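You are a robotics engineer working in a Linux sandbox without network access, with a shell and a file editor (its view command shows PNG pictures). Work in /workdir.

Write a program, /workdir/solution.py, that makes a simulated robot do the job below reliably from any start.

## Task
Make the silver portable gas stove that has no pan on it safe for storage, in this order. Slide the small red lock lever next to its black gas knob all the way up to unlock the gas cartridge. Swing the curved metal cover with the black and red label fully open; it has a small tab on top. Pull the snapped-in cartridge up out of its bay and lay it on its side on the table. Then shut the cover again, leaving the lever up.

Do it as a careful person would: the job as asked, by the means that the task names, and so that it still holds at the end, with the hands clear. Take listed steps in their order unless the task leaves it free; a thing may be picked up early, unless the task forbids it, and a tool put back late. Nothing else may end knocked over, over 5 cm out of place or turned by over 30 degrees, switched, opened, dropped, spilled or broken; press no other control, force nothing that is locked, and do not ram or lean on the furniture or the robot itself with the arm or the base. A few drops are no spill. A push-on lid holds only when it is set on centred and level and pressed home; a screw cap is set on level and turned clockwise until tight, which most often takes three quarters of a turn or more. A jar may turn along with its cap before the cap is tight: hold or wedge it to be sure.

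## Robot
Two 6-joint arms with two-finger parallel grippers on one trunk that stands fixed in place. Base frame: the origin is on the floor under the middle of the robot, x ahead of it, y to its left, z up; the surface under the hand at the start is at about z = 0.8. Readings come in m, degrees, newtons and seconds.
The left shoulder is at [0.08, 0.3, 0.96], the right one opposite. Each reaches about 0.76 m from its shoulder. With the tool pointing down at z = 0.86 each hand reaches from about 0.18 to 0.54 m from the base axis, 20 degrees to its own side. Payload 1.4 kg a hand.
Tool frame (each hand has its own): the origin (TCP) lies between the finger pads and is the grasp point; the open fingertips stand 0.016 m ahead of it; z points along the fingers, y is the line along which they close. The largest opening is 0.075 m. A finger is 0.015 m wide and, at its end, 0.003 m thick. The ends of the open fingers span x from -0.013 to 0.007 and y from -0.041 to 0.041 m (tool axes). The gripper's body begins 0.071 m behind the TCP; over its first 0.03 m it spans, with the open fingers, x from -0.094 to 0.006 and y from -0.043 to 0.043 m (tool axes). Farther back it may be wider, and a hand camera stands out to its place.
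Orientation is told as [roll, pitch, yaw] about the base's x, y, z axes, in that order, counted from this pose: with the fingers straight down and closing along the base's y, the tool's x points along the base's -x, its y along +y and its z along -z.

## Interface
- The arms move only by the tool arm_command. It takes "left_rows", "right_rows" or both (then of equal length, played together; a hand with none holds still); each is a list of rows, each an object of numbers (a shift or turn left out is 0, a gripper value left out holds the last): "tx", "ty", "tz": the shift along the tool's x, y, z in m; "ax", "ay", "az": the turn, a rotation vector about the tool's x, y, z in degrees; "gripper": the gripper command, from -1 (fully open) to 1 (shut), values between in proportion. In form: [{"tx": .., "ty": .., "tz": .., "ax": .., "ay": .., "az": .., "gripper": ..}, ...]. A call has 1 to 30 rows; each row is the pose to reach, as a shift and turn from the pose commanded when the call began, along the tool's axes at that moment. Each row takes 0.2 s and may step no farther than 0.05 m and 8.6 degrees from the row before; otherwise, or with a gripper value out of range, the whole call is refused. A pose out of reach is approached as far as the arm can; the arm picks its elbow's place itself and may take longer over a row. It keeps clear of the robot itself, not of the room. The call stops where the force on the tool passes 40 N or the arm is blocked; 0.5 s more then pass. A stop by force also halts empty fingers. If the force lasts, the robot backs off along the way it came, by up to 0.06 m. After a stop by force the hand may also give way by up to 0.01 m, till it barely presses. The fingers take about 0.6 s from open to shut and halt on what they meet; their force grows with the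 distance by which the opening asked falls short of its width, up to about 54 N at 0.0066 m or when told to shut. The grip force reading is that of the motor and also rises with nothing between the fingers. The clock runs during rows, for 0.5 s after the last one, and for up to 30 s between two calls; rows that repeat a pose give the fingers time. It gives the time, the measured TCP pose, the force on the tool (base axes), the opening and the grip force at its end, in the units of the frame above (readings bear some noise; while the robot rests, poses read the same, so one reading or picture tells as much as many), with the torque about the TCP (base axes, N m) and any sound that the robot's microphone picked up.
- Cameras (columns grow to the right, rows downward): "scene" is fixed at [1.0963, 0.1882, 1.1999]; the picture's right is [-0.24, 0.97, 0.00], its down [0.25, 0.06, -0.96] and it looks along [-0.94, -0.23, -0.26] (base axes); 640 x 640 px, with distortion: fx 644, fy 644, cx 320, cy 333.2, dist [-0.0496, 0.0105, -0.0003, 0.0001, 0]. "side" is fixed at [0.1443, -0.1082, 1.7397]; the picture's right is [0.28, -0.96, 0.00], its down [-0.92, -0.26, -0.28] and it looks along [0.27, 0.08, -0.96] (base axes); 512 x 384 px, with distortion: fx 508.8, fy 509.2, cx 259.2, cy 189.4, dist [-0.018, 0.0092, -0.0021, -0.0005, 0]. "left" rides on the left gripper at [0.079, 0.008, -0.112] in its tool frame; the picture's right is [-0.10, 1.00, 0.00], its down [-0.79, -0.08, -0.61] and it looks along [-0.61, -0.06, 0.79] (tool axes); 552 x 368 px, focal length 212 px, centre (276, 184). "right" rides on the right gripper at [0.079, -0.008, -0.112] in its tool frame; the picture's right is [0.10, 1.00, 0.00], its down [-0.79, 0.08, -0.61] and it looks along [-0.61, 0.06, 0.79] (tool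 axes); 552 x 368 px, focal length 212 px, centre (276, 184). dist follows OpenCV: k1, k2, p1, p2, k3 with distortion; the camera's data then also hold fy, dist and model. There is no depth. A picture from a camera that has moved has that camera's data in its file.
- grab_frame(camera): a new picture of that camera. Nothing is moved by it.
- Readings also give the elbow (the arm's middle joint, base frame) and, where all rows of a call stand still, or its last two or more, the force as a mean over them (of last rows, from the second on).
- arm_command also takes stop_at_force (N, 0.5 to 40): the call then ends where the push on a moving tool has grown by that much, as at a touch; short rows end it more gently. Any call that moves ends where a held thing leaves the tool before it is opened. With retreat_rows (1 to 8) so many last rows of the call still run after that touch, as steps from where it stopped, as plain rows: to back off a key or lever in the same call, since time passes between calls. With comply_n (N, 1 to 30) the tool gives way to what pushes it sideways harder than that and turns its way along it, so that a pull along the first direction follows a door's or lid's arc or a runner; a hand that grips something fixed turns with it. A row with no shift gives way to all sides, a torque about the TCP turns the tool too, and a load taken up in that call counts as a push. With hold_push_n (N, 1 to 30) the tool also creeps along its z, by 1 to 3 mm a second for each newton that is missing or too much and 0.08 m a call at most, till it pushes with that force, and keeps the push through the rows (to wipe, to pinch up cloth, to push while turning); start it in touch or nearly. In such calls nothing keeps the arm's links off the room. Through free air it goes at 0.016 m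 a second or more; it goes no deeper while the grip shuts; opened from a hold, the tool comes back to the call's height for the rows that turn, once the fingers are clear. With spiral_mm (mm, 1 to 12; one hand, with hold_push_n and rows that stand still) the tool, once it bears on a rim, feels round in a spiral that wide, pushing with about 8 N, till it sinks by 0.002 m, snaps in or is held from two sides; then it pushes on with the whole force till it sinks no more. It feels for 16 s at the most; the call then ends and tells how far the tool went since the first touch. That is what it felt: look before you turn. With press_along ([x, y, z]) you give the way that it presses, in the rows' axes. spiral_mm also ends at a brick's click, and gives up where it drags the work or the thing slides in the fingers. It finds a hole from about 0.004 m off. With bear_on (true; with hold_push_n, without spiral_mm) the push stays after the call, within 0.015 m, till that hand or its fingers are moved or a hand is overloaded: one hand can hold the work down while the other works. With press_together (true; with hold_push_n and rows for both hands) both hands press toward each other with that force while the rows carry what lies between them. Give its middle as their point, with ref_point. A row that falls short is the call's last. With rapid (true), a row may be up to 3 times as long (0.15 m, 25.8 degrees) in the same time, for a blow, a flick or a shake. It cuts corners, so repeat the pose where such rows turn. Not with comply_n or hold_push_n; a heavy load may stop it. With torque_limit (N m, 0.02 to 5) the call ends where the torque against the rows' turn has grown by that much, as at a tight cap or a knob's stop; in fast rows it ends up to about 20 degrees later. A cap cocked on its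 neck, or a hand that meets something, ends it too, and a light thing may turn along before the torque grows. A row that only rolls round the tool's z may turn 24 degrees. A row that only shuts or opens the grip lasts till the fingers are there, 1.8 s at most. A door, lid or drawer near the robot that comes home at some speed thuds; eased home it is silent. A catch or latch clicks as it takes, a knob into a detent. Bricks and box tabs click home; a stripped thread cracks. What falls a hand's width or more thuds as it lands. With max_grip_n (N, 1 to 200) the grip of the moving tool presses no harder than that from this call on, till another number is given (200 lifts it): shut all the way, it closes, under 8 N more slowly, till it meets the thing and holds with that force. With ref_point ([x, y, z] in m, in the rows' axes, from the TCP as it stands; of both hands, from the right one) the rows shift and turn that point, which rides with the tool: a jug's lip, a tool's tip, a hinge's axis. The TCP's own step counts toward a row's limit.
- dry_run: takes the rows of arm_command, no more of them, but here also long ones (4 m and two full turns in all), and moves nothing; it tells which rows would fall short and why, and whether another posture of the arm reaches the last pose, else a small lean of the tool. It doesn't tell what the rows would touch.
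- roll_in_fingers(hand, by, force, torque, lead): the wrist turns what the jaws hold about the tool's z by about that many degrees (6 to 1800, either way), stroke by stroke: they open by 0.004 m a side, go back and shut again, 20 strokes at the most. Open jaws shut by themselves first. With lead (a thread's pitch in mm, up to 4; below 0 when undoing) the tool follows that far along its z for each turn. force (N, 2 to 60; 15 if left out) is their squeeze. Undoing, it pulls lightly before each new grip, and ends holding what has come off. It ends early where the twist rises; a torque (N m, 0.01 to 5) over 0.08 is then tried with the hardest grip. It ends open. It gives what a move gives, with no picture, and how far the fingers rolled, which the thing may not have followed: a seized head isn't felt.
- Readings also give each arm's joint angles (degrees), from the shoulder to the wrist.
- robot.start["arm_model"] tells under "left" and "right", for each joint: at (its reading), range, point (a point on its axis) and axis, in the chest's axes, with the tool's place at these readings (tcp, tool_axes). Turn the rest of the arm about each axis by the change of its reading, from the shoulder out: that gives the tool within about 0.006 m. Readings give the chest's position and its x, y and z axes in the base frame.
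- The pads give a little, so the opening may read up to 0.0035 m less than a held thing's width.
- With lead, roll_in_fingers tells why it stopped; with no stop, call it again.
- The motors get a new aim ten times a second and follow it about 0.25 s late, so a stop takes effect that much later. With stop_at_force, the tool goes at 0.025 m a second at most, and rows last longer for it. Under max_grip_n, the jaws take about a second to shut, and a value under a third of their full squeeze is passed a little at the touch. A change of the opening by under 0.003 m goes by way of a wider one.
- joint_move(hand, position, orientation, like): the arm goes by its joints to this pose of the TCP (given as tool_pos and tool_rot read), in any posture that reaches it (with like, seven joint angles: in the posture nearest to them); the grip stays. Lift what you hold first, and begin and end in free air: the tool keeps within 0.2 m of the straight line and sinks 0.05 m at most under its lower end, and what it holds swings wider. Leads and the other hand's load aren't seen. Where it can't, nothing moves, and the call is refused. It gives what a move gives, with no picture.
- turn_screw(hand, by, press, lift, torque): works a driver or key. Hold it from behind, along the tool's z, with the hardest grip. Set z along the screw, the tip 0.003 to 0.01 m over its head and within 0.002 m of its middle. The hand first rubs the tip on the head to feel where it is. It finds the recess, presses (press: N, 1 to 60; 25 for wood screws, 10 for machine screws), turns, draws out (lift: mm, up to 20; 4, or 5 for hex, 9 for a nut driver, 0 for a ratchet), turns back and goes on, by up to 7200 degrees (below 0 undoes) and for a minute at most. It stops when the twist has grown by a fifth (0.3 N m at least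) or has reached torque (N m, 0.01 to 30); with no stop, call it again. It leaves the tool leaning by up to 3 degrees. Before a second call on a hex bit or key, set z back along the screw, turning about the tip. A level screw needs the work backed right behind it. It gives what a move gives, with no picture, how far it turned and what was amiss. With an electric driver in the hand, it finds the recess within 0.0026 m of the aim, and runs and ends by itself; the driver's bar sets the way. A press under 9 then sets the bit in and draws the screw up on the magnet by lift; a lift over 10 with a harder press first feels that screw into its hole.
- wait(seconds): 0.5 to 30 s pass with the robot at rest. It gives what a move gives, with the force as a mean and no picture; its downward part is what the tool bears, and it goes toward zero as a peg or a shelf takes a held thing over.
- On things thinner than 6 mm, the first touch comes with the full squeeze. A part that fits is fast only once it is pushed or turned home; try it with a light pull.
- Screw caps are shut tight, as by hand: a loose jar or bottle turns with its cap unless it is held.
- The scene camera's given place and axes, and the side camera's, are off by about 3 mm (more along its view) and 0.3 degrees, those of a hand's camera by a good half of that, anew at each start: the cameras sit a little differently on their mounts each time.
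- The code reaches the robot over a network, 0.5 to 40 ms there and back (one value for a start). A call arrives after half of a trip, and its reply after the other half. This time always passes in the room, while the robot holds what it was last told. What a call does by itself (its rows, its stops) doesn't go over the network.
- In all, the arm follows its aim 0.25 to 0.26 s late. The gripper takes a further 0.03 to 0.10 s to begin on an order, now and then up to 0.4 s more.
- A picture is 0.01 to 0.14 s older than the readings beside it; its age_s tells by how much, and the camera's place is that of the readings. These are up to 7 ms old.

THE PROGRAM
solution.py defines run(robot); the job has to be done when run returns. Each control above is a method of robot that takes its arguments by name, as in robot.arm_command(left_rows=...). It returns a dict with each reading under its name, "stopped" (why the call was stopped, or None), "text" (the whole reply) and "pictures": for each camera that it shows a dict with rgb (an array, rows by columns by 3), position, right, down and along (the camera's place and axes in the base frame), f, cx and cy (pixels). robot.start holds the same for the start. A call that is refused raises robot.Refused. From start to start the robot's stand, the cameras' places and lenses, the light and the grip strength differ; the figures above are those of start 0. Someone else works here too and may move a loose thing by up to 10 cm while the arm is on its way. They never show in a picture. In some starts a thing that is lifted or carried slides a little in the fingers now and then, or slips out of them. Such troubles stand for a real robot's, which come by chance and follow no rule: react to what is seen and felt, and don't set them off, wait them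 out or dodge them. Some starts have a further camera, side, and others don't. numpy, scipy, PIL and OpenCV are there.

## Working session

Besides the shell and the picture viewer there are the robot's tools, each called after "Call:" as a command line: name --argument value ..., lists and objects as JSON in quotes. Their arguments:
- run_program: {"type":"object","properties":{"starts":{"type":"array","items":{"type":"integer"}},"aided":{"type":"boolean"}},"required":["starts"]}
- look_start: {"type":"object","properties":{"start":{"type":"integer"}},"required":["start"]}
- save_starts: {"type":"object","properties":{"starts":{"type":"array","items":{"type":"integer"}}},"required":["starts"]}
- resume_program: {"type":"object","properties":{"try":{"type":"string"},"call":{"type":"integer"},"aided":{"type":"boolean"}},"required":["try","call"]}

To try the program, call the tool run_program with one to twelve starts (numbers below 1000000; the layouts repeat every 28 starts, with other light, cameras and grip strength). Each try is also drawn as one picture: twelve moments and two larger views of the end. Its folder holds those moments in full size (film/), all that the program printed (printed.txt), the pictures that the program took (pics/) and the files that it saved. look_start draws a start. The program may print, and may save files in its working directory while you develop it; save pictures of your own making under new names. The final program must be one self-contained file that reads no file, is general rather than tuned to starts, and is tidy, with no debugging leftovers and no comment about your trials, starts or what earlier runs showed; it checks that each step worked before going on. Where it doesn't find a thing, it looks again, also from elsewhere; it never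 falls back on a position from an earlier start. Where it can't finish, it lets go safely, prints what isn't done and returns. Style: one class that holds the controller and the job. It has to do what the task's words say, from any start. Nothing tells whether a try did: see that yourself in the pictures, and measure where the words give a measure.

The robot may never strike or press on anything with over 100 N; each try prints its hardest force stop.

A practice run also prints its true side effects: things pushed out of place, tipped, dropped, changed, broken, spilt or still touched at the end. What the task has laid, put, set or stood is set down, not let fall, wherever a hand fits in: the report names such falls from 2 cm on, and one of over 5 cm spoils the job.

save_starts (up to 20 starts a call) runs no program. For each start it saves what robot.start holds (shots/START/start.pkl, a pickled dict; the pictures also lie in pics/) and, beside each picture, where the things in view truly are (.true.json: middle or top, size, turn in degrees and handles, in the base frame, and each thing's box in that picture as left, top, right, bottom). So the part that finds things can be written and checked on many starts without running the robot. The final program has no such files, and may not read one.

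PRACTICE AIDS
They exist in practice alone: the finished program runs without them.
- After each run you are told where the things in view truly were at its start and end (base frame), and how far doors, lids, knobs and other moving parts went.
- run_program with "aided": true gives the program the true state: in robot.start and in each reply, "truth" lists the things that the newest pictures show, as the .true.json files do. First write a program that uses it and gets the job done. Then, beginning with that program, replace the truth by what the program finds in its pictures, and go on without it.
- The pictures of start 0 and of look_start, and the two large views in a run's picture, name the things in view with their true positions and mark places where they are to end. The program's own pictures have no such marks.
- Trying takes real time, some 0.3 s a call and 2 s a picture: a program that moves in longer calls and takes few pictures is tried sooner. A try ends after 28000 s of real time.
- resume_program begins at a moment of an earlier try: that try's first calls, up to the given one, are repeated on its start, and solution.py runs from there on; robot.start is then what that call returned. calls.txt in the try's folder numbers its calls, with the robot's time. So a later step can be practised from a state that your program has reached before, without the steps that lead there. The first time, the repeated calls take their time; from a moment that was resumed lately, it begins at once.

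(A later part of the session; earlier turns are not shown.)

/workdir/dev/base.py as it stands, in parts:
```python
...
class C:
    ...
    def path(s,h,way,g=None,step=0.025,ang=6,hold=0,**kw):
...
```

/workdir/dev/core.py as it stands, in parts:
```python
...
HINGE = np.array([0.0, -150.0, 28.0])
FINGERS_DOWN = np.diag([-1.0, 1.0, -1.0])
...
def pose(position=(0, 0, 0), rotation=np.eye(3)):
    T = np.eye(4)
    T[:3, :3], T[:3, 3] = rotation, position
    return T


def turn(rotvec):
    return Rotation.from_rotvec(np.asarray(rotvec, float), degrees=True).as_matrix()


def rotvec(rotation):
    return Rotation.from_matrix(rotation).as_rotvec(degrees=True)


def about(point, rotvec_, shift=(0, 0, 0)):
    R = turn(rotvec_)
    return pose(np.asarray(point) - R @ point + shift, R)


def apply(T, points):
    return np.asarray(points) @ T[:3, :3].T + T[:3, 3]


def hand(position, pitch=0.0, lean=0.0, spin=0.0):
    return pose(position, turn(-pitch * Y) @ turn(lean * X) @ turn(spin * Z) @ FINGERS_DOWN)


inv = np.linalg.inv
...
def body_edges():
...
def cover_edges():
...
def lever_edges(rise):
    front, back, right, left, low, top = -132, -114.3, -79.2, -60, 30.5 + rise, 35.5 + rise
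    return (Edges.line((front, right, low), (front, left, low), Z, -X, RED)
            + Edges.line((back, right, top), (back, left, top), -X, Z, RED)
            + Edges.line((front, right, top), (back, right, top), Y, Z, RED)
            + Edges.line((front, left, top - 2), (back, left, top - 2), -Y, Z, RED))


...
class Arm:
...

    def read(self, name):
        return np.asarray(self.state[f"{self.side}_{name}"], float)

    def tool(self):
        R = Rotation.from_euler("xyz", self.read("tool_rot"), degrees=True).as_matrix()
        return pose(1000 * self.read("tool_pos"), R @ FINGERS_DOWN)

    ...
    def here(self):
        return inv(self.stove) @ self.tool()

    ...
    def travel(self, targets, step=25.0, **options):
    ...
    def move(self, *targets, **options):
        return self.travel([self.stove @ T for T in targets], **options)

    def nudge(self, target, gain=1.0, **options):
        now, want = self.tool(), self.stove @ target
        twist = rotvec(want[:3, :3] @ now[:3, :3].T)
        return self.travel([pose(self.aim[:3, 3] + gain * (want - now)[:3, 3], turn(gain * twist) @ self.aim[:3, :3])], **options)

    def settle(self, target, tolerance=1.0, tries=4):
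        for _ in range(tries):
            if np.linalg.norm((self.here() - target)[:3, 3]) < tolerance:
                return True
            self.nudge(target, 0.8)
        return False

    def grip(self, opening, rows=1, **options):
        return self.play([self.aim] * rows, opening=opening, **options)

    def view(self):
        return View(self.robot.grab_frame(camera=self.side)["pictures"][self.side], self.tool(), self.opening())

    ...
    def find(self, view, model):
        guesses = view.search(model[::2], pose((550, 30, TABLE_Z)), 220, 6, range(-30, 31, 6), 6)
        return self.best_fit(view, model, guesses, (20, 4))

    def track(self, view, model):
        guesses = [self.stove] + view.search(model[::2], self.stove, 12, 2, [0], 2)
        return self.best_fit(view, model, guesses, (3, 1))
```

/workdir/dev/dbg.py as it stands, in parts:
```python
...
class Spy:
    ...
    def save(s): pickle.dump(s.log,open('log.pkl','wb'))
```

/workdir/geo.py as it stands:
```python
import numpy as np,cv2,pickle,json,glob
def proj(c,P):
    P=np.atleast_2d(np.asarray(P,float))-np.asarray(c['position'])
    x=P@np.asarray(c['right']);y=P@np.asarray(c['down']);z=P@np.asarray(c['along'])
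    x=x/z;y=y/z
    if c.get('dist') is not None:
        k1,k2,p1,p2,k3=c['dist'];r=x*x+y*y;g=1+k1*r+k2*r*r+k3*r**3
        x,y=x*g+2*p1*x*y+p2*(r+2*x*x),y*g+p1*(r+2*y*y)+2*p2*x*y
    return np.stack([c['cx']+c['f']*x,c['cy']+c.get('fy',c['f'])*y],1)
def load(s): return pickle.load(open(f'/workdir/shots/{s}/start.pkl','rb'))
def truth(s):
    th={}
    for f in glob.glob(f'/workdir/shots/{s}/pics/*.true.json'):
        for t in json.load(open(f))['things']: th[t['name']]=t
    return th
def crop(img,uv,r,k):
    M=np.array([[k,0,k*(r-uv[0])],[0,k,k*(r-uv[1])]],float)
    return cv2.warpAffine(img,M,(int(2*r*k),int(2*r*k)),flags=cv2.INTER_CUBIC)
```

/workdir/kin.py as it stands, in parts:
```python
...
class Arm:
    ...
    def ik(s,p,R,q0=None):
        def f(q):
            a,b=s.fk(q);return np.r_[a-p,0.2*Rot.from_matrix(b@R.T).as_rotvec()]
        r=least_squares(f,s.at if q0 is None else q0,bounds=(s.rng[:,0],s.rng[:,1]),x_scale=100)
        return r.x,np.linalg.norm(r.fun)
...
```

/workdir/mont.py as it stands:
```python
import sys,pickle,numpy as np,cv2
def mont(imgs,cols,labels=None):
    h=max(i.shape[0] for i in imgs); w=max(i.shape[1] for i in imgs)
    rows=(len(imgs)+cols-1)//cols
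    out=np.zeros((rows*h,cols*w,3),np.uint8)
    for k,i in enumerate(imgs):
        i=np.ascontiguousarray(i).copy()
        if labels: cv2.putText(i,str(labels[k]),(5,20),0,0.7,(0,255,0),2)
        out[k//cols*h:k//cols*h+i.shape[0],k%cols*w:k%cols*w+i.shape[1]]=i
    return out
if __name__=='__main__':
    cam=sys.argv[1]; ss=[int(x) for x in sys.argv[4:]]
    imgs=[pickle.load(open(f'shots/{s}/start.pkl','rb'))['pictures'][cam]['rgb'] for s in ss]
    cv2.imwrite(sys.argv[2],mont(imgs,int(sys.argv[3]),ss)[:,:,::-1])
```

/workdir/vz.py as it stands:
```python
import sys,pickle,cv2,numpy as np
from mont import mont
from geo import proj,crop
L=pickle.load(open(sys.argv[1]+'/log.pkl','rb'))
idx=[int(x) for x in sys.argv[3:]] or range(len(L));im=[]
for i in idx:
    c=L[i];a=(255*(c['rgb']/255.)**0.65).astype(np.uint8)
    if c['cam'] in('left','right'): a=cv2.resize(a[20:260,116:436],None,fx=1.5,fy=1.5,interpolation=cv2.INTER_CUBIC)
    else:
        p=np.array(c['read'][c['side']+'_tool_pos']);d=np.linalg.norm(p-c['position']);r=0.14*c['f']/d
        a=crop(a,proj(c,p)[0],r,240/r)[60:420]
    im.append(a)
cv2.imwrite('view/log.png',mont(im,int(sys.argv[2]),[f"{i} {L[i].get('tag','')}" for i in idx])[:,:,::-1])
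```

View /workdir/view/log.png

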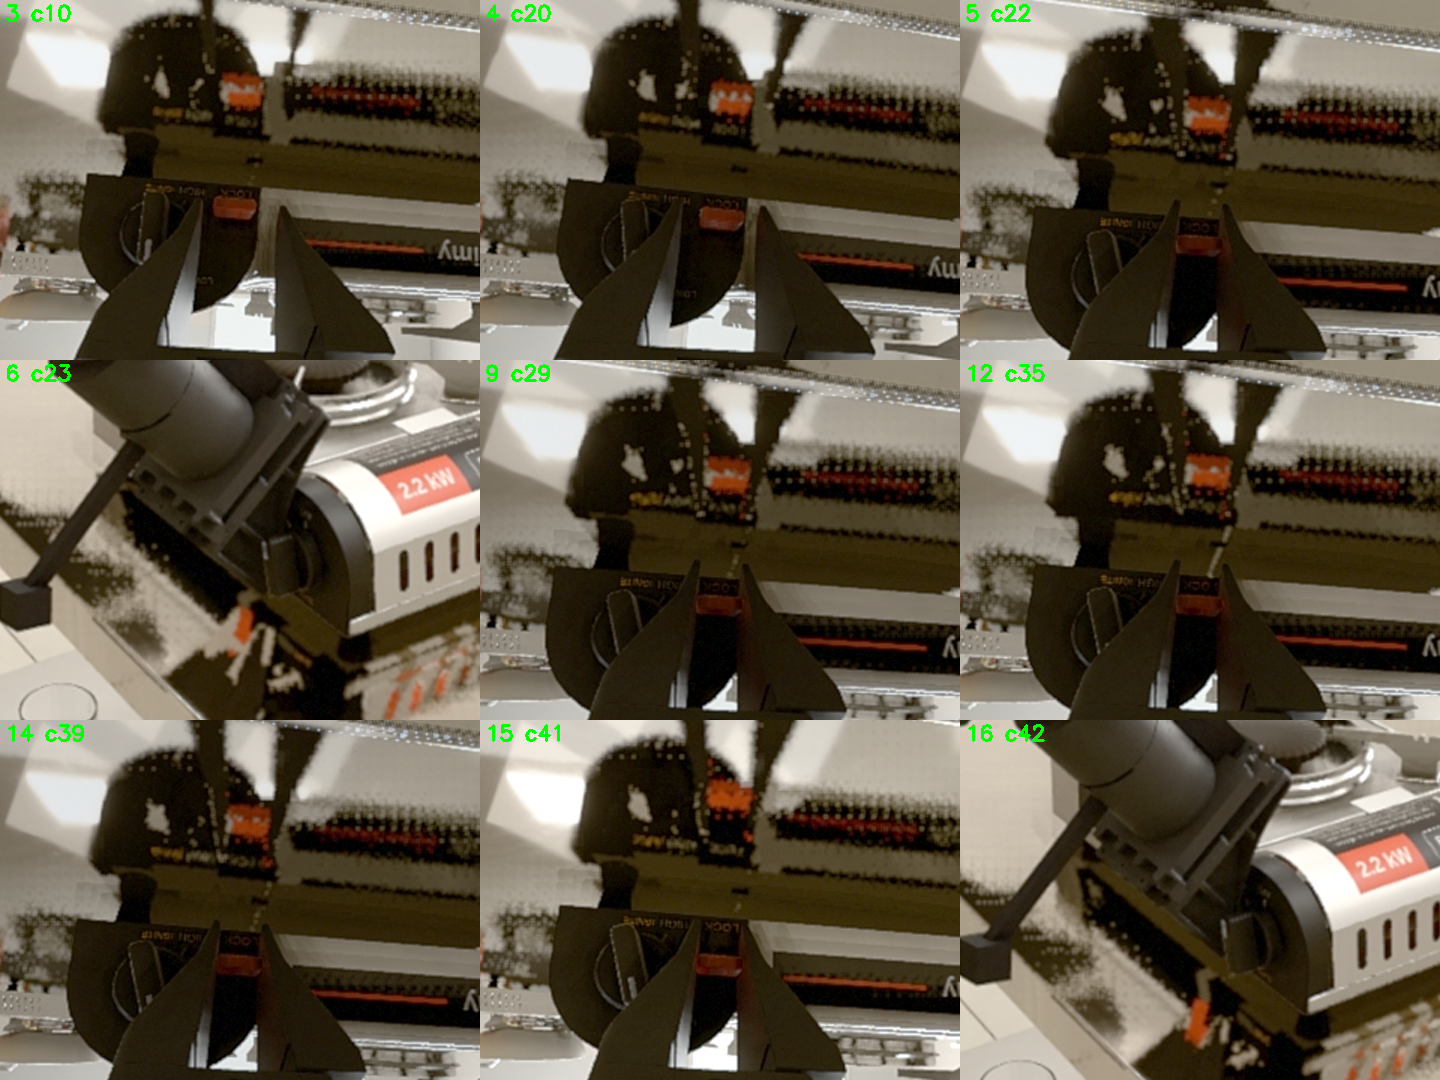

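```bash
cd /workdir; cat > t.py <<'E'
from kin import *
import importlib.util,sys
sys.path.insert(0,'dev');import core as K
st=load(0);A=Arm(st,'right');L=Arm(st,'left')
np.set_printoptions(precision=0,suppress=True,linewidth=200)
def wrist(arm,q):
    R=np.eye(3);t=np.zeros(3);Rs=Rot.from_rotvec(arm.ax*np.radians(np.asarray(q)-arm.at)[:,None]).as_matrix();o=[]
    for Ri,p in zip(Rs,arm.pt):
        o.append(R@p+t);t=t+R@(p-Ri@p);R=R@Ri
    return o[3]*1000
for sx,sy in [(0.43,0.0),(0.5,0.002),(0.5,0.052),(0.6,0.052),(0.68,0.12)]:
    for pitch,yaw in((60,0),(70,0),(70,15),(75,25)):
        o=[]
        for dx in(-0.135,-0.17):
            p=np.array([sx+dx,sy-0.07,0.835]);R=K.turn(yaw*K.Z)@K.hand((0,0,0),pitch,0,90)[:3,:3]
            q,e=A.ik(p,R,[40,20,110,0,120,-50]);o+=[q,round(e*1000),wrist(A,q)]
        print(sx,sy,pitch,yaw,*o)
E
python3 t.py
```

```text
0.43 0.0 60 0 [ 72.  24. 140. -12. 145. -34.] 0 [140. -60. 983.] [ 78.  23. 139.  -1. 148. -22.] 0 [111. -50. 988.]
0.43 0.0 70 0 [ 74.  30. 143. -31. 155. -40.] 0 [126. -69. 951.] [ 81.  29. 141. -14. 158. -25.] 0 [ 99. -55. 960.]
0.43 0.0 70 15 [ 73.  32. 157. -64. 143. -62.] 0 [ 114. -126.  933.] [ 81.  29. 158. -55. 149. -53.] 0 [  89. -123.  941.]
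0.43 0.0 75 25 [ 71.  39. 163. -88. 134. -73.] 8 [ 109. -157.  915.] [ 80.  40. 165. -88. 143. -68.] 4 [  84. -160.  915.]
0.5 0.002 60 0 [ 60.  28. 136. -25. 138. -49.] 0 [196. -66. 974.] [ 65.  26. 138. -20. 142. -42.] 0 [168. -63. 978.]
0.5 0.002 70 0 [ 62.  35. 139. -47. 146. -58.] 0 [181. -76. 937.] [ 68.  33. 142. -41. 150. -50.] 0 [153. -73. 943.]
0.5 0.002 70 15 [ 59.  35. 150. -69. 130. -72.] 0 [ 168. -122.  925.] [ 65.  34. 154. -68. 136. -68.] 0 [ 141. -124.  929.]
0.5 0.002 75 25 [ 56.  41. 156. -88. 120. -81.] 5 [ 162. -151.  907.] [ 63.  40. 159. -88. 127. -77.] 7 [ 135. -153.  912.]
0.5 0.052 60 0 [ 64.  34. 123. -14. 141. -45.] 0 [201. -14. 977.] [ 69.  32. 125.  -9. 144. -38.] 0 [172. -11. 981.]
0.5 0.052 70 0 [ 65.  39. 127. -35. 149. -53.] 0 [186. -25. 941.] [ 71.  37. 129. -28. 153. -46.] 0 [157. -21. 947.]
0.5 0.052 70 15 [ 63.  38. 140. -58. 135. -69.] 0 [173. -74. 927.] [ 69.  36. 143. -57. 140. -65.] 0 [145. -75. 931.]
0.5 0.052 75 25 [ 61.  43. 146. -81. 125. -79.] 0 [ 167. -107.  901.] [ 67.  42. 150. -82. 131. -77.] 0 [ 139. -110.  903.]
0.6 0.052 60 0 [ 51.  42. 110. -19. 133. -58.] 0 [287. -16. 968.] [ 55.  39. 116. -19. 135. -54.] 0 [256. -17. 971.]
0.6 0.052 70 0 [ 53.  46. 115. -40. 138. -66.] 0 [270. -24. 930.] [ 57.  44. 120. -40. 142. -62.] 0 [240. -26. 933.]
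0.6 0.052 70 15 [ 49.  43. 126. -56. 122. -77.] 0 [259. -67. 922.] [ 54.  41. 131. -58. 126. -75.] 0 [228. -70. 923.]
0.6 0.052 75 25 [ 47.  47. 132. -72. 111. -84.] 0 [252. -98. 899.] [ 51.  45. 137. -76. 115. -83.] 0 [ 221. -101.  899.]
0.68 0.12 60 0 [ 49.  59.  74.  -3. 131. -60.] 0 [365.  52. 967.] [ 52.  55.  83.  -5. 133. -57.] 0 [333.  51. 969.]
0.68 0.12 70 0 [ 50.  61.  81. -23. 136. -68.] 0 [347.  45. 928.] [ 53.  58.  89. -25. 139. -65.] 0 [316.  43. 930.]
0.68 0.12 70 15 [ 47.  56.  95. -38. 120. -78.] 0 [337.   2. 921.] [ 51.  53. 103. -41. 123. -76.] 0 [305.  -0. 922.]
0.68 0.12 75 25 [ 45.  56. 103. -53. 109. -85.] 0 [331. -28. 898.] [ 48.  54. 110. -57. 113. -84.] 0 [299. -31. 899.]
```

```bash
cd /workdir; python3 - <<'E'
s=open('dev/core.py').read()
s=s.replace('''def hand(position, pitch=0.0, lean=0.0, spin=0.0):
    return pose(position, turn(-pitch * Y)''','''def hand(position, pitch=0.0, lean=0.0, spin=0.0, yaw=0.0):
    return pose(position, turn(yaw * Z) @ turn(-pitch * Y)''')
s=s.replace('''    def read(self, name):''','''    def use(self, side):
        self.kept = getattr(self, "kept", {})
        self.kept[self.side] = self.aim, self.stove
        self.side = side
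        self.aim, self.stove = self.kept.get(side, (self.tool(), self.stove))

    def read(self, name):''')
open('dev/core.py','w').write(s)
E
cat > dev/e3.py <<'E'
def run(robot):
    s=Spy(robot);a=Arm(s);s.job=a
    try:
        M=body_edges()+cover_edges()+lever_edges(0)
        a.travel([hand((380,-300,1030),15),hand((400,-80,1050),15)])
        n,N,a.stove=a.find(a.view(),M);s.p('find',n,N,a.stove[:3,3],rotvec(a.stove[:3,:3]))
        def look(M):
            n,N,T=a.track(a.view(),M);d=(inv(T)@a.tool()-a.here())[:3,3];a.stove=T;s.p('track',n,N,d,a.here()[:3,3],rotvec(a.stove[:3,:3]))
        H=lambda p:hand(p,70,0,90,5)
        a.move(hand((-175,-70,130),45,0,60),H((-170,-70,70)),opening=20);look(M)
        G=np.array([-134,-68,35.]);P=H(G+[-22,0,4])
        a.move(P,step=15);look(M);a.settle(P);look(M);a.settle(P)
        P=H(G);a.nudge(P,step=5);look(M);a.settle(P,tries=2);look(M)
        a.grip(0,max_grip_n=10);look(M);s.grab_frame(camera='scene')
        for k in range(12):
            a.travel([pose((0,0,5))@a.aim]);s.grab_frame(camera='right')
            if s.th['lock lever']['now']<0.0005:break
        a.travel([pose((0,0,3))@a.aim]);s.grab_frame(camera='right');s.grab_frame(camera='scene')
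        a.travel([pose((0,0,-10))@a.aim]);
        a.grip(20);a.travel([pose((-30,0,8))@a.aim]);look(body_edges()+cover_edges()+lever_edges(26))
        a.move(hand((-175,-70,130),45,0,60),hand((-160,-80,170),30));look(body_edges()+cover_edges()+lever_edges(26))
    finally: s.save()
E
cat dev/core.py dev/dbg.py dev/e3.py > solution.py
```

```text
(no output)
```

Call:
run_program --starts '[16]' --aided true

```text
start 16: the program ran to its end; ended at 34 s after 50 calls; force stops 0; side effects: none; picture: runs/006_start16/film.png
truly, at the start (base frame, m): spare gas stove lock lever middle [0.426, -0.017, 0.832], slid to 0.026 (shut 0.0, open 0.026); spare gas stove cartridge lid middle [0.556, -0.06, 0.873], turned to -0.0 degrees (shut 0.0, open 105.0); spare gas stove middle [0.55, 0.052, 0.849], turned -90.0 degrees; spare gas stove gas knob middle [0.427, -0.054, 0.847], turned to -0.0 degrees (shut 0.0, open -150.0); gas cartridge middle [0.56, -0.049, 0.852], turned -90.0 degrees; steel bowl middle [0.69, -0.595, 0.83], turned 90.0 degrees
truly, at the end (base frame, m): spare gas stove lock lever middle [0.427, -0.017, 0.858], slid to 0.0 (shut 0.0, open 0.026); spare gas stove cartridge lid middle [0.557, -0.061, 0.873], turned to -0.0 degrees (shut 0.0, open 105.0); spare gas stove middle [0.551, 0.052, 0.849], turned -90.0 degrees; spare gas stove gas knob middle [0.428, -0.054, 0.847], turned to -0.0 degrees (shut 0.0, open -150.0); gas cartridge middle [0.56, -0.049, 0.852], turned -90.0 degrees
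truly, parts that move: spare gas stove lock lever slides from 0 (shut) to 26 (open) mm: 26 at the start, -0 to 26 on the way, 0 at the end; spare gas stove cartridge lid turns from 0 (shut) to 105 (open) degrees: -0 at the start, -0 to -0 on the way, -0 at the end; spare gas stove gas knob turns from 0 (shut) to -150 (open) degrees: -0 at the start, -0 to -0 on the way, -0 at the end
```

```bash
cd /workdir; d=$(ls -d runs/* | tail -1); sed 's/spare gas stove/st/; s/cartridge lid/lid/; s/gas cartridge/can/; s/lock lever/lev/' $d/trace.txt
```

```text
#1 t=3.6 n=15 [ 402.5  -80.2 1050.7] F [-7.9, -6.9, -8.6] w 0.075 0.2 q [33, 30, 0, 49, 86, 98, 32]
#2 pic 0 right lev=0.026 lid=-0.0 st=[0.55, 0.052, 0.849] can=[0.56, -0.049, 0.852]
find 358 374 [564.6  61.  812.2] [ 1.3 -2.4 -1.5]
#3 t=8.6 n=16 [-168.   -68.4   75.5] F [-0.4, 0.3, 4.3] w 0.0196 0.1 q [62, 34, 0, 126, -40, 144, -62]
#4 pic 1 right lev=0.026 lid=-0.0 st=[0.55, 0.052, 0.849] can=[0.56, -0.049, 0.852]
track 55 80 [13.1  1.7 -0.7] [-154.9  -66.7   74.7] [ 3.4 -2.  -2.7]
#5 t=9.8 n=3 [-156.6  -69.4   41.1] F [-1.9, -2.0, 3.3] w 0.0196 0.0 q [62, 40, 0, 126, -44, 144, -60]
#6 pic 2 right lev=0.026 lid=-0.0 st=[0.55, 0.052, 0.849] can=[0.56, -0.049, 0.852]
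track 35 40 [ 6.8  1.5 -2. ] [-149.8  -67.9   39. ] [ 3.6 -1.9 -2.8]
#7 t=10.5 n=1 [-153.4  -66.8   38.8] F [0.0, -4.1, 3.7] w 0.0196 0.1 q [63, 40, 0, 126, -44, 145, -58]
#8 t=11.2 n=1 [-154.4  -66.4   39. ] F [0.9, 0.3, 0.7] w 0.0196 0.1 q [63, 40, 0, 126, -44, 145, -58]
#9 t=12.0 n=1 [-155.3  -66.5   38.2] F [1.7, 2.3, -1.4] w 0.0196 0.1 q [63, 40, 0, 126, -43, 145, -58]
#10 t=12.7 n=1 [-155.8  -68.5   37.1] F [2.0, 2.6, -2.2] w 0.0196 0.0 q [63, 40, 0, 126, -44, 145, -58]
#11 pic 3 right lev=0.026 lid=-0.0 st=[0.55, 0.052, 0.849] can=[0.56, -0.049, 0.852]
track 35 39 [ 1.   0.6 -0.8] [-154.7  -67.9   36.3] [ 3.8 -1.7 -2.7]
#12 t=13.4 n=1 [-156.2  -69.    35.7] F [1.9, 1.7, -4.7] w 0.0196 0.0 q [63, 40, 0, 126, -43, 145, -58]
#13 t=14.2 n=1 [-157.4  -68.8   38. ] F [1.8, 1.6, -1.8] w 0.0196 0.0 q [64, 40, 0, 127, -43, 146, -58]
#14 t=15.0 n=1 [-157.1  -69.1   38.1] F [1.0, 0.8, -2.4] w 0.0196 0.1 q [64, 40, 0, 127, -43, 146, -58]
#15 t=15.7 n=1 [-156.9  -69.3   38.5] F [0.9, -0.3, -2.9] w 0.0196 0.1 q [64, 40, 0, 127, -43, 146, -58]
#16 t=17.2 n=5 [-135.   -66.6   41.4] F [-1.9, -1.7, 1.7] w 0.0196 0.1 q [60, 40, 0, 124, -44, 143, -60]
#17 pic 4 right lev=0.0259 lid=-0.0 st=[0.551, 0.052, 0.849] can=[0.56, -0.049, 0.852]
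track 30 33 [-0.4  0.6 -0.9] [-135.4  -66.    40.5] [ 3.6 -1.5 -2.7]
#18 t=18.0 n=1 [-135.   -66.2   39.9] F [-4.7, -2.8, 3.7] w 0.0196 0.0 q [60, 41, 0, 124, -45, 143, -61]
#19 t=18.7 n=1 [-135.1  -66.8   36.5] F [-3.8, -4.3, 4.1] w 0.0196 0.1 q [60, 41, 0, 124, -45, 143, -61]
#20 pic 5 right lev=0.0259 lid=-0.0 st=[0.551, 0.052, 0.849] can=[0.56, -0.049, 0.852]
track 36 39 [0.5 0.5 0.7] [-134.6  -66.2   37.2] [ 3.6 -1.3 -2.7]
#21 t=20.0 n=1 [-133.5  -66.4   36.5] F [-4.8, -3.4, 3.5] w 0.0107 20.3 q [60, 42, 0, 124, -45, 143, -61]
#22 pic 6 right lev=0.026 lid=-0.0 st=[0.551, 0.052, 0.849] can=[0.56, -0.049, 0.852]
track 8 15 [-4.5  2.9  0.8] [-138.   -63.5   37.3] [ 3.7 -1.2 -2.7]
#23 pic 7 scene lev=0.026 lid=-0.0 st=[0.551, 0.052, 0.849] can=[0.56, -0.049, 0.852]
#24 t=20.8 n=1 [-137.8  -63.4   37.8] F [-2.7, -0.7, -1.9] w 0.0107 20.6 q [60, 41, 0, 124, -45, 143, -61]
#25 pic 8 right lev=0.026 lid=-0.0 st=[0.551, 0.052, 0.849] can=[0.56, -0.049, 0.852]
#26 t=21.5 n=1 [-138.1  -63.1   38.3] F [-0.3, 1.4, -5.0] w 0.0107 20.9 q [60, 41, 0, 124, -44, 142, -60]
#27 pic 9 right lev=0.026 lid=-0.0 st=[0.551, 0.052, 0.849] can=[0.56, -0.049, 0.852]
#28 t=22.3 n=1 [-137.8  -63.1   38.8] F [-0.3, 1.4, -4.9] w 0.0111 21.8 q [60, 40, 0, 124, -43, 142, -60]
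#29 pic 10 right lev=0.0258 lid=-0.0 st=[0.551, 0.052, 0.849] can=[0.56, -0.049, 0.852]
#30 t=23.0 n=1 [-137.7  -63.3   39.6] F [1.0, 3.0, -7.6] w 0.0113 23.1 q [60, 40, 0, 124, -42, 142, -60]
#31 pic 11 right lev=0.0256 lid=-0.0 st=[0.551, 0.052, 0.849] can=[0.56, -0.049, 0.852]
#32 t=23.8 n=1 [-138.   -62.8   41.6] F [1.2, 3.6, -8.5] w 0.0114 23.3 q [60, 39, 0, 124, -41, 141, -59]
#33 pic 12 right lev=0.0237 lid=-0.0 st=[0.551, 0.052, 0.849] can=[0.56, -0.049, 0.852]
#34 t=24.5 n=1 [-137.3  -62.3   49.2] F [0.9, 3.2, -5.8] w 0.0114 23.1 q [60, 38, 0, 124, -39, 141, -59]
#35 pic 13 right lev=0.0159 lid=-0.0 st=[0.551, 0.052, 0.849] can=[0.56, -0.049, 0.852]
#36 t=25.2 n=1 [-137.3  -61.7   53.9] F [0.8, 2.2, -5.4] w 0.0114 23.3 q [60, 37, 0, 124, -38, 141, -59]
#37 pic 14 right lev=0.0113 lid=-0.0 st=[0.551, 0.052, 0.849] can=[0.56, -0.049, 0.852]
#38 t=26.0 n=1 [-137.2  -61.7   58.9] F [1.4, 1.9, -5.8] w 0.0114 22.8 q [60, 36, 0, 124, -37, 141, -59]
#39 pic 15 right lev=0.0064 lid=-0.0 st=[0.551, 0.052, 0.849] can=[0.56, -0.049, 0.852]
#40 t=26.7 n=1 [-136.9  -61.7   65.3] F [-0.6, 1.1, -6.5] w 0.0114 22.9 q [60, 35, 0, 124, -36, 141, -60] heard: click
#41 pic 16 right lev=-0.0 lid=-0.0 st=[0.551, 0.052, 0.849] can=[0.56, -0.049, 0.852]
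#42 t=27.4 n=1 [-137.   -61.6   65.4] F [1.5, 2.0, -7.6] w 0.0114 22.9 q [60, 35, 0, 124, -36, 141, -60]
#43 pic 17 right lev=-0.0 lid=-0.0 st=[0.551, 0.052, 0.849] can=[0.56, -0.049, 0.852]
#44 pic 18 scene lev=-0.0 lid=-0.0 st=[0.551, 0.052, 0.849] can=[0.56, -0.049, 0.852]
#45 t=28.2 n=1 [-137.   -61.6   64.5] F [-1.5, -1.4, -0.2] w 0.0114 22.9 q [60, 35, 0, 124, -36, 141, -60]
#46 t=29.1 n=1 [-137.9  -62.5   63.3] F [-2.2, -1.4, 0.6] w 0.0202 0.0 q [60, 35, 0, 124, -36, 141, -59]
#47 t=30.1 n=2 [-163.3  -61.8   73.3] F [1.7, 2.5, -0.5] w 0.0201 0.0 q [64, 32, 0, 126, -34, 145, -57]
#48 pic 19 right lev=0.0 lid=-0.0 st=[0.551, 0.052, 0.849] can=[0.56, -0.049, 0.852]
track 67 76 [ 4.9 -4.8 -2.4] [-158.4  -66.6   71. ] [ 4.1 -0.9 -2.5]
#49 t=33.6 n=15 [-161.1  -79.7  161.9] F [-2.8, -2.3, -3.3] w 0.0201 0.0 q [45, 17, 0, 89, 50, 110, 44]
#50 pic 20 right lev=0.0 lid=-0.0 st=[0.551, 0.052, 0.849] can=[0.56, -0.049, 0.852]
track 243 285 [-13.3  -5.8   1.2] [-174.3  -85.5  163.1] [ 2.7 -2.5 -1.8]
```

```bash
cd /workdir; python3 - <<'E'
s=open('vz.py').read()
s=s.replace("a=cv2.resize(a[20:260,116:436],None,fx=1.5,fy=1.5,interpolation=cv2.INTER_CUBIC)","a=cv2.resize(a[20:260,116:436],None,fx=1.5,fy=1.5,interpolation=cv2.INTER_CUBIC) if os.environ.get('Z') else a")
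open('vz.py','w').write('import os\n'+s)
E
Z=1 python3 vz.py runs/006_start16 3 1 3 5 7 16 18
```

```text
(no output)
```

View /workdir/view/log.png

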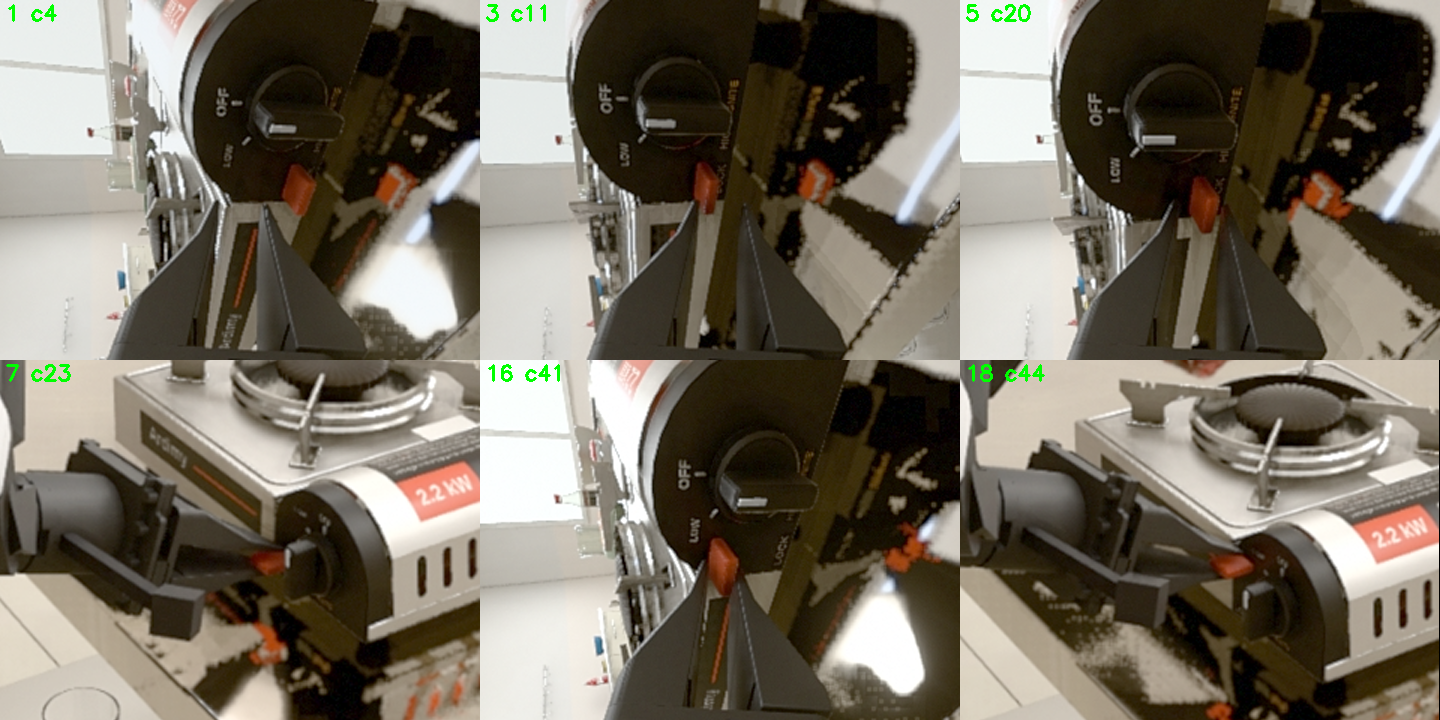

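```bash
cd /workdir; cat > dev/e4.py <<'E'
def run(robot):
    s=Spy(robot);a=Arm(s);s.job=a
    try:
        M=body_edges()+cover_edges()+lever_edges(26)
        a.travel([hand((400,-80,1050),15)])
        n,N,a.stove=a.find(a.view(),M);s.p('find',n,N,a.stove[:3,3],rotvec(a.stove[:3,:3]))
        def look(M):
            n,N,T=a.track(a.view(),M);d=(inv(T)@a.tool()-a.here())[:3,3];a.stove=T;s.p('track',n,N,d,a.here()[:3,3],rotvec(a.stove[:3,:3]))
        H=lambda p,l=30:hand(p,10,l,90)
        a.move(hand((-30,-100,170),22,30,90),hand((0,-85,130),14,30,90),opening=58);look(M)
        G=np.array([4,-69,90.]);P=H(G+[-3,-10,20])
        a.move(P,step=15);look(M);a.settle(P,tries=2)
        P=H(G);a.nudge(P,step=5);a.settle(P,tries=2);look(M)
        a.grip(0,max_grip_n=15);look(M);s.grab_frame(camera='scene')
        off=a.aim[:3,3]-a.tool()[:3,3]
        def at(phi): return H(apply(about(HINGE,phi*X),G),30+phi*0.15)
        for phi in (10,20,30):
            a.nudge(at(phi),step=8);s.grab_frame(camera='right')
        a.grip(56);s.grab_frame(camera='right');s.wait(seconds=1);s.grab_frame(camera='right');s.grab_frame(camera='scene')
    finally: s.save()
E
cat dev/core.py dev/dbg.py dev/e4.py > solution.py
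cat > tr.sh <<'E'
d=${1:-$(ls -d runs/* | tail -1)}; echo $d; sed 's/spare gas stove/st/; s/cartridge lid/lid/; s/gas cartridge/can/; s/lock lever/lev/' $d/trace.txt
E
```

```text
(no output)
```

Call:
resume_program --try "006_start16" --call 49 --aided true

```text
start 16: the program ran to its end; ended at 56 s after 26 calls; force stops 0; side effects: stove cover is still touched; picture: runs/007_start16/film.png
truly, at the start (base frame, m): spare gas stove lock lever middle [0.426, -0.017, 0.832], slid to 0.026 (shut 0.0, open 0.026); spare gas stove cartridge lid middle [0.556, -0.06, 0.873], turned to -0.0 degrees (shut 0.0, open 105.0); spare gas stove middle [0.55, 0.052, 0.849], turned -90.0 degrees; spare gas stove gas knob middle [0.427, -0.054, 0.847], turned to -0.0 degrees (shut 0.0, open -150.0); gas cartridge middle [0.56, -0.049, 0.852], turned -90.0 degrees; steel bowl middle [0.69, -0.595, 0.83], turned 90.0 degrees
truly, at the end (base frame, m): spare gas stove lock lever middle [0.427, -0.017, 0.858], slid to 0.0 (shut 0.0, open 0.026); spare gas stove cartridge lid middle [0.557, -0.092, 0.886], turned to 34.1 degrees (shut 0.0, open 105.0); spare gas stove middle [0.551, 0.052, 0.849], turned -90.0 degrees; gas cartridge middle [0.561, -0.049, 0.852], turned -90.0 degrees; spare gas stove gas knob middle [0.428, -0.054, 0.847], turned to -0.0 degrees (shut 0.0, open -150.0)
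truly, parts that move: spare gas stove lock lever slides from 0 (shut) to 26 (open) mm: 26 at the start, -0 to 26 on the way, 0 at the end; spare gas stove cartridge lid turns from 0 (shut) to 105 (open) degrees: -0 at the start, -0 to 34.1 on the way, 34.1 at the end; spare gas stove gas knob turns from 0 (shut) to -150 (open) degrees: -0 at the start, -0 to -0 on the way, -0 at the end
```

```bash
cd /workdir; sh tr.sh
```

```text
runs/007_start16
#1 t=35.1 n=5 [ 402.9  -74.7 1056.1] F [-6.0, -3.8, -5.8] w 0.0198 0.1 q [33, 30, 0, 48, 86, 98, 33]
#2 pic 0 right lev=0.0 lid=-0.0 st=[0.551, 0.052, 0.849] can=[0.56, -0.049, 0.852]
find 326 350 [565.7  59.8 812.4] [ 1.5 -2.3 -1.7]
#3 t=40.5 n=17 [  1.2 -82.4 142.7] F [-7.9, -3.3, -3.0] w 0.0581 0.2 q [27, 45, 0, 53, 50, 70, -60]
#4 pic 1 right lev=0.0 lid=-0.0 st=[0.551, 0.052, 0.849] can=[0.56, -0.049, 0.852]
track 143 174 [ 9.3 -3.1  3.8] [ 10.5 -85.5 146.5] [ 1.4 -2.4 -1.8]
#5 t=41.4 n=2 [  4.4 -81.2 121.2] F [-7.7, -4.3, -2.7] w 0.0581 0.1 q [27, 48, 0, 52, 51, 69, -59]
#6 pic 2 right lev=0.0 lid=-0.0 st=[0.551, 0.052, 0.849] can=[0.56, -0.049, 0.852]
track 160 197 [ 2.2 -2.4  0.4] [  6.6 -83.6 121.6] [ 1.2 -2.4 -1.5]
#7 t=42.2 n=1 [  1.6 -79.7 112.9] F [-9.4, -4.2, -3.6] w 0.0581 0.2 q [27, 51, 0, 49, 53, 68, -59]
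#8 t=42.9 n=1 [  2.2 -79.  111.4] F [-9.3, -6.4, -2.4] w 0.0581 0.1 q [28, 51, 0, 49, 54, 68, -59]
#9 t=44.4 n=5 [  3.9 -65.8  97.3] F [-6.2, -3.1, 0.9] w 0.0581 0.1 q [29, 54, 0, 46, 53, 69, -59]
#10 t=45.2 n=1 [  5.6 -64.   93.9] F [-7.0, -2.5, 0.5] w 0.0581 0.2 q [29, 55, 0, 46, 52, 69, -58]
#11 t=45.9 n=1 [  8.4 -62.8  89.8] F [3.9, 2.8, 3.3] w 0.0582 0.0 q [28, 54, 0, 48, 50, 68, -58]
#12 pic 3 right lev=0.0 lid=-0.0 st=[0.551, 0.052, 0.849] can=[0.56, -0.049, 0.852]
track 118 159 [0.5 3.  0.5] [  9.  -59.8  90.3] [ 1.3 -2.2 -1.6]
#13 t=48.0 n=1 [  5.3 -60.3  88.3] F [-1.0, -0.1, 2.1] w 0.0396 10.0 q [29, 54, 0, 48, 50, 68, -58]
#14 pic 4 right lev=0.0 lid=-0.0 st=[0.551, 0.052, 0.849] can=[0.56, -0.049, 0.852]
track 104 136 [-0.   0.6 -0.4] [  5.3 -59.7  87.9] [ 1.5 -2.2 -1.6]
#15 pic 5 scene lev=0.0 lid=-0.0 st=[0.551, 0.052, 0.849] can=[0.56, -0.049, 0.852]
#16 t=49.5 n=4 [  5.7 -64.   92.7] F [10.2, 8.5, 1.6] w 0.0396 9.8 q [28, 52, 0, 53, 47, 66, -59]
#17 pic 6 right lev=0.0 lid=2.1 st=[0.551, 0.052, 0.849] can=[0.56, -0.049, 0.852]
#18 t=51.2 n=5 [  6.3 -85.6 128.3] F [-11.0, -4.3, -1.9] w 0.0289 0.1 q [25, 46, 0, 55, 49, 62, -62] stopped in row 5 (right hand): the held thing left the tool; the commanded pose is now the measured one
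#19 pic 7 right lev=0.0 lid=27.5 st=[0.551, 0.052, 0.849] can=[0.561, -0.049, 0.852]
#20 t=52.9 n=4 [  4.4 -97.9 128.4] F [5.0, 4.5, 4.1] w 0.0 20.2 q [23, 45, 0, 58, 49, 61, -63]
#21 pic 8 right lev=0.0 lid=32.3 st=[0.551, 0.052, 0.849] can=[0.561, -0.049, 0.852]
#22 t=54.0 n=1 [ 16.4 -98.  133.5] F [2.5, 2.5, 1.2] w 0.0559 0.0 q [23, 45, 0, 58, 46, 62, -63]
#23 pic 9 right lev=0.0 lid=34.0 st=[0.551, 0.052, 0.849] can=[0.561, -0.049, 0.852]
#24 t=55.5 n=0 [ 16.4 -98.  133.5] F [2.9, 1.7, 2.4] w 0.0559 0.0 q [23, 45, 0, 58, 46, 62, -63]
#25 pic 10 right lev=0.0 lid=34.1 st=[0.551, 0.052, 0.849] can=[0.561, -0.049, 0.852]
#26 pic 11 scene lev=0.0 lid=34.1 st=[0.551, 0.052, 0.849] can=[0.561, -0.049, 0.852]
```

```bash
cd /workdir; Z=1 python3 vz.py runs/007_start16 3 2 3 4 5 6 7 8 10 11
```

```text
(no output)
```

View /workdir/view/log.png

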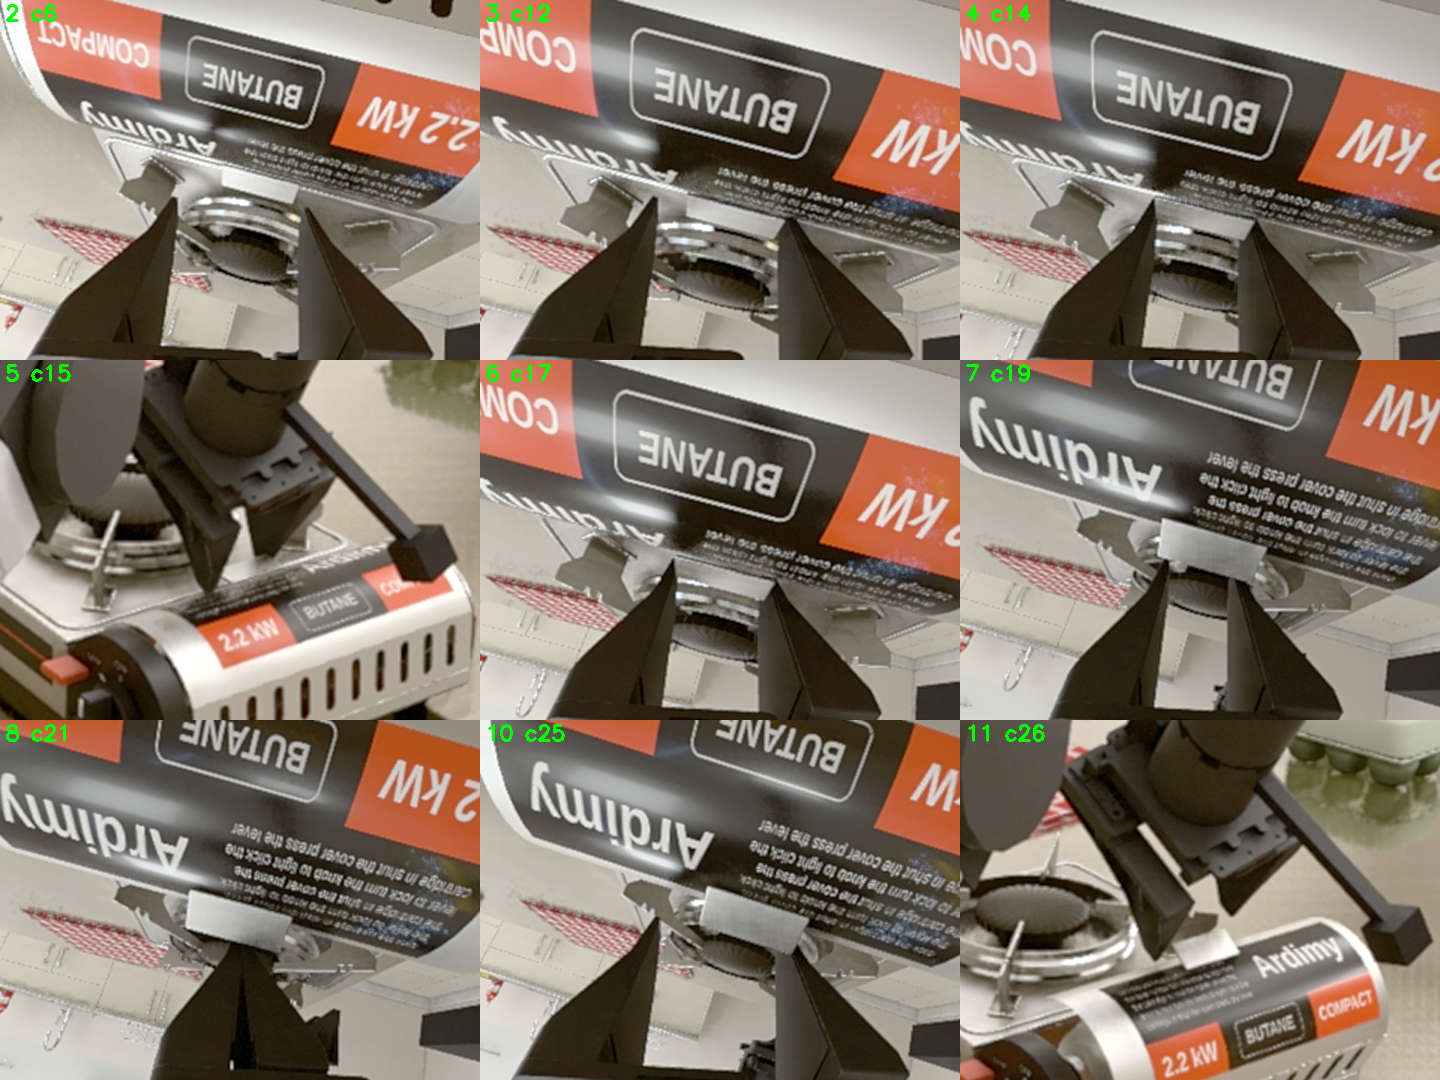

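```bash
cd /workdir; cat > t.py <<'E'
from kin import *
import importlib.util,sys
sys.path.insert(0,'dev');import core as K
st=load(0);A=Arm(st,'right');L=Arm(st,'left')
np.set_printoptions(precision=0,suppress=True,linewidth=200)
for sx,sy in [(0.5,0.002),(0.55,0.052),(0.6,0.052),(0.65,0.1),(0.70,0.052)]:
    for lean,yaw in((-25,0),(-15,0),(-20,15),(0,0)):
        o=[]
        for dz in(0,0.04):
          for pitch in range(0,90,3):
            R=K.turn(lean*K.X)@K.turn(yaw*K.Z)@K.hand((0,0,0),pitch)[:3,:3]
            p=np.array([sx+0.005,sy-0.062,0.876+dz])-R@[0,0.0375,0.016]
            q,e=A.ik(p,R,[30,60,50,40,110,30])
            if e<5e-4 and q[2]>20: o+=[pitch,q];break
        print(sx,sy,lean,yaw,*o)
E
python3 t.py
```

```text
0.5 0.002 -25 0 21 [ 34.  63.  29.  83. 122.  28.] 24 [ 35.  61.  23.  88. 123.  27.]
0.5 0.002 -15 0 15 [ 30.  62.  28.  83. 110.  27.] 21 [ 31.  53.  38.  78. 113.  26.]
0.5 0.002 -20 15 21 [ 31.  57.  39.  73. 112.  11.] 24 [ 32.  54.  36.  76. 113.  10.]
0.5 0.002 0 0 6 [23. 66. 21. 87. 92. 23.] 12 [24. 55. 35. 80. 95. 24.]
0.55 0.052 -25 0 39 [ 38.  60.  39.  59. 130.  21.] 42 [ 39.  56.  38.  60. 132.  19.]
0.55 0.052 -15 0 33 [ 35.  60.  36.  62. 119.  24.] 36 [ 35.  57.  34.  64. 121.  23.]
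0.55 0.052 -20 15 36 [ 34.  58.  40.  56. 116.   7.] 39 [ 35.  54.  39.  58. 116.   6.]
0.55 0.052 0 0 24 [ 29.  60.  35.  64. 101.  27.] 27 [ 29.  58.  31.  67. 103.  26.]
0.6 0.052 -25 0 45 [ 36.  67.  28.  53. 131.  13.] 48 [ 36.  62.  30.  52. 132.  11.]
0.6 0.052 -15 0 42 [ 33.  62.  37.  49. 122.  18.] 45 [ 33.  58.  37.  50. 123.  16.]
0.6 0.052 -20 15 42 [ 32.  67.  25.  54. 115.   2.] 45 [ 32.  63.  26.  54. 115.   1.]
0.6 0.052 0 0 33 [ 28.  65.  28.  57. 105.  24.] 36 [ 28.  62.  25.  60. 106.  23.]
0.65 0.1 -25 0 60 [ 38.  74.  24.  31. 134.   2.] 63 [ 38.  67.  31.  27. 135.  -1.]
0.65 0.1 -15 0 57 [ 36.  70.  31.  31. 127.  10.] 60 [ 36.  65.  34.  29. 128.   8.]
0.65 0.1 -20 15 57 [ 34.  71.  26.  34. 116.  -4.] 60 [ 34.  66.  30.  32. 115.  -5.]
0.65 0.1 0 0 51 [ 32.  66.  35.  32. 114.  21.] 54 [ 32.  62.  36.  32. 116.  20.]
0.7 0.052 -25 0 63 [ 31.  74.  27.  21. 129.  -6.] 66 [ 32.  68.  33.  17. 129.  -9.]
0.7 0.052 -15 0 60 [ 29.  73.  28.  24. 123.   3.] 63 [ 30.  67.  32.  22. 123.   2.]
0.7 0.052 -20 15 63 [ 27.  68.  36.  18. 110. -10.] 66 [ 27.  63.  39.  17. 109. -12.]
0.7 0.052 0 0 54 [ 26.  73.  24.  32. 111.  16.] 57 [ 26.  68.  27.  31. 112.  15.]
```

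```bash
cd /workdir; python3 - <<'E'
s=open('dev/core.py').read()
s=s.replace('''turn(yaw * Z) @ turn(-pitch * Y) @ turn(lean * X) @ turn(spin * Z) @ FINGERS_DOWN)''','''turn(lean * X) @ turn(yaw * Z) @ turn(-pitch * Y) @ turn(spin * Z) @ FINGERS_DOWN)''')
open('dev/core.py','w').write(s)
E
cat > dev/e4.py <<'E'
def run(robot):
    s=Spy(robot);a=Arm(s);s.job=a
    try:
        M=body_edges()+cover_edges()+lever_edges(26)
        a.travel([hand((400,-80,1050),15)],opening=75)
        n,N,a.stove=a.find(a.view(),M);s.p('find',n,N,a.stove[:3,3],rotvec(a.stove[:3,:3]))
        def look(M):
            n,N,T=a.track(a.view(),M);d=(inv(T)@a.tool()-a.here())[:3,3];a.stove=T;s.p('track',n,N,d,a.here()[:3,3],rotvec(a.stove[:3,:3]))
        tip=np.array([0,37.5,16.])
        H=lambda p,l=-15,t=38:hand(p,t,l)@pose(-tip)
        a.move(H((-50,-50,160)));look(M)
        a.move(H((-5,-46,115)));look(M)
        P=H((8,-48,80));a.move(P,step=10);a.settle(P,tries=2);look(M);s.grab_frame(camera='scene')
        G=np.array([8,-61,79.])
        def at(phi): return H(apply(about(HINGE,phi*X),G),-15+phi*0.4)
        for phi in (0,8,16,24,32,40):
            a.move(at(phi),step=8);s.grab_frame(camera='right')
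        s.grab_frame(camera='scene')
        a.move(H((8,-85,115),0),H((8,-85,100),0),step=10);s.grab_frame(camera='right');s.wait(seconds=2);s.grab_frame(camera='right')
        def arc(al,r=84): return H(HINGE+[8,r*np.cos(np.radians(al)),r*np.sin(np.radians(al))],0)
        for al in (60,75,90,105,120,130,136,142):
            a.move(arc(al),step=8);s.grab_frame(camera='right')
        s.grab_frame(camera='scene')
        a.move(H((0,-195,110),0),H((-20,-195,160),0),hand((-60,-110,170),35));s.grab_frame(camera='right')
        for p,t in (((-130,-100,200),20),((-80,-100,190),25),((-30,-100,140),32),((-15,-100,110),32)):
            a.move(hand(p,t));s.grab_frame(camera='right')
        s.grab_frame(camera='scene');s.grab_frame(camera='side')
    finally: s.save()
E
cat dev/core.py dev/dbg.py dev/e4.py > solution.py
```

```text
(no output)
```

Call:
resume_program --try "006_start16" --call 49 --aided true

```text
start 16: the program ran to its end; ended at 69 s after 57 calls; force stops 0; side effects: none; picture: runs/008_start16/film.png
truly, at the start (base frame, m): spare gas stove lock lever middle [0.426, -0.017, 0.832], slid to 0.026 (shut 0.0, open 0.026); spare gas stove cartridge lid middle [0.556, -0.06, 0.873], turned to -0.0 degrees (shut 0.0, open 105.0); spare gas stove middle [0.55, 0.052, 0.849], turned -90.0 degrees; spare gas stove gas knob middle [0.427, -0.054, 0.847], turned to -0.0 degrees (shut 0.0, open -150.0); gas cartridge middle [0.56, -0.049, 0.852], turned -90.0 degrees; steel bowl middle [0.69, -0.595, 0.83], turned 90.0 degrees
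truly, at the end (base frame, m): spare gas stove lock lever middle [0.427, -0.017, 0.858], slid to 0.0 (shut 0.0, open 0.026); spare gas stove cartridge lid middle [0.557, -0.151, 0.853], turned to 105.0 degrees (shut 0.0, open 105.0); spare gas stove middle [0.551, 0.052, 0.849], turned -90.0 degrees; gas cartridge middle [0.56, -0.049, 0.852], turned -90.0 degrees; spare gas stove gas knob middle [0.428, -0.054, 0.847], turned to 0.0 degrees (shut 0.0, open -150.0)
truly, parts that move: spare gas stove lock lever slides from 0 (shut) to 26 (open) mm: 26 at the start, 0 to 26 on the way, 0 at the end; spare gas stove cartridge lid turns from 0 (shut) to 105 (open) degrees: -0 at the start, -0 to 105 on the way, 105 at the end; spare gas stove gas knob turns from 0 (shut) to -150 (open) degrees: -0 at the start, -0 to -0 on the way, 0 at the end
```

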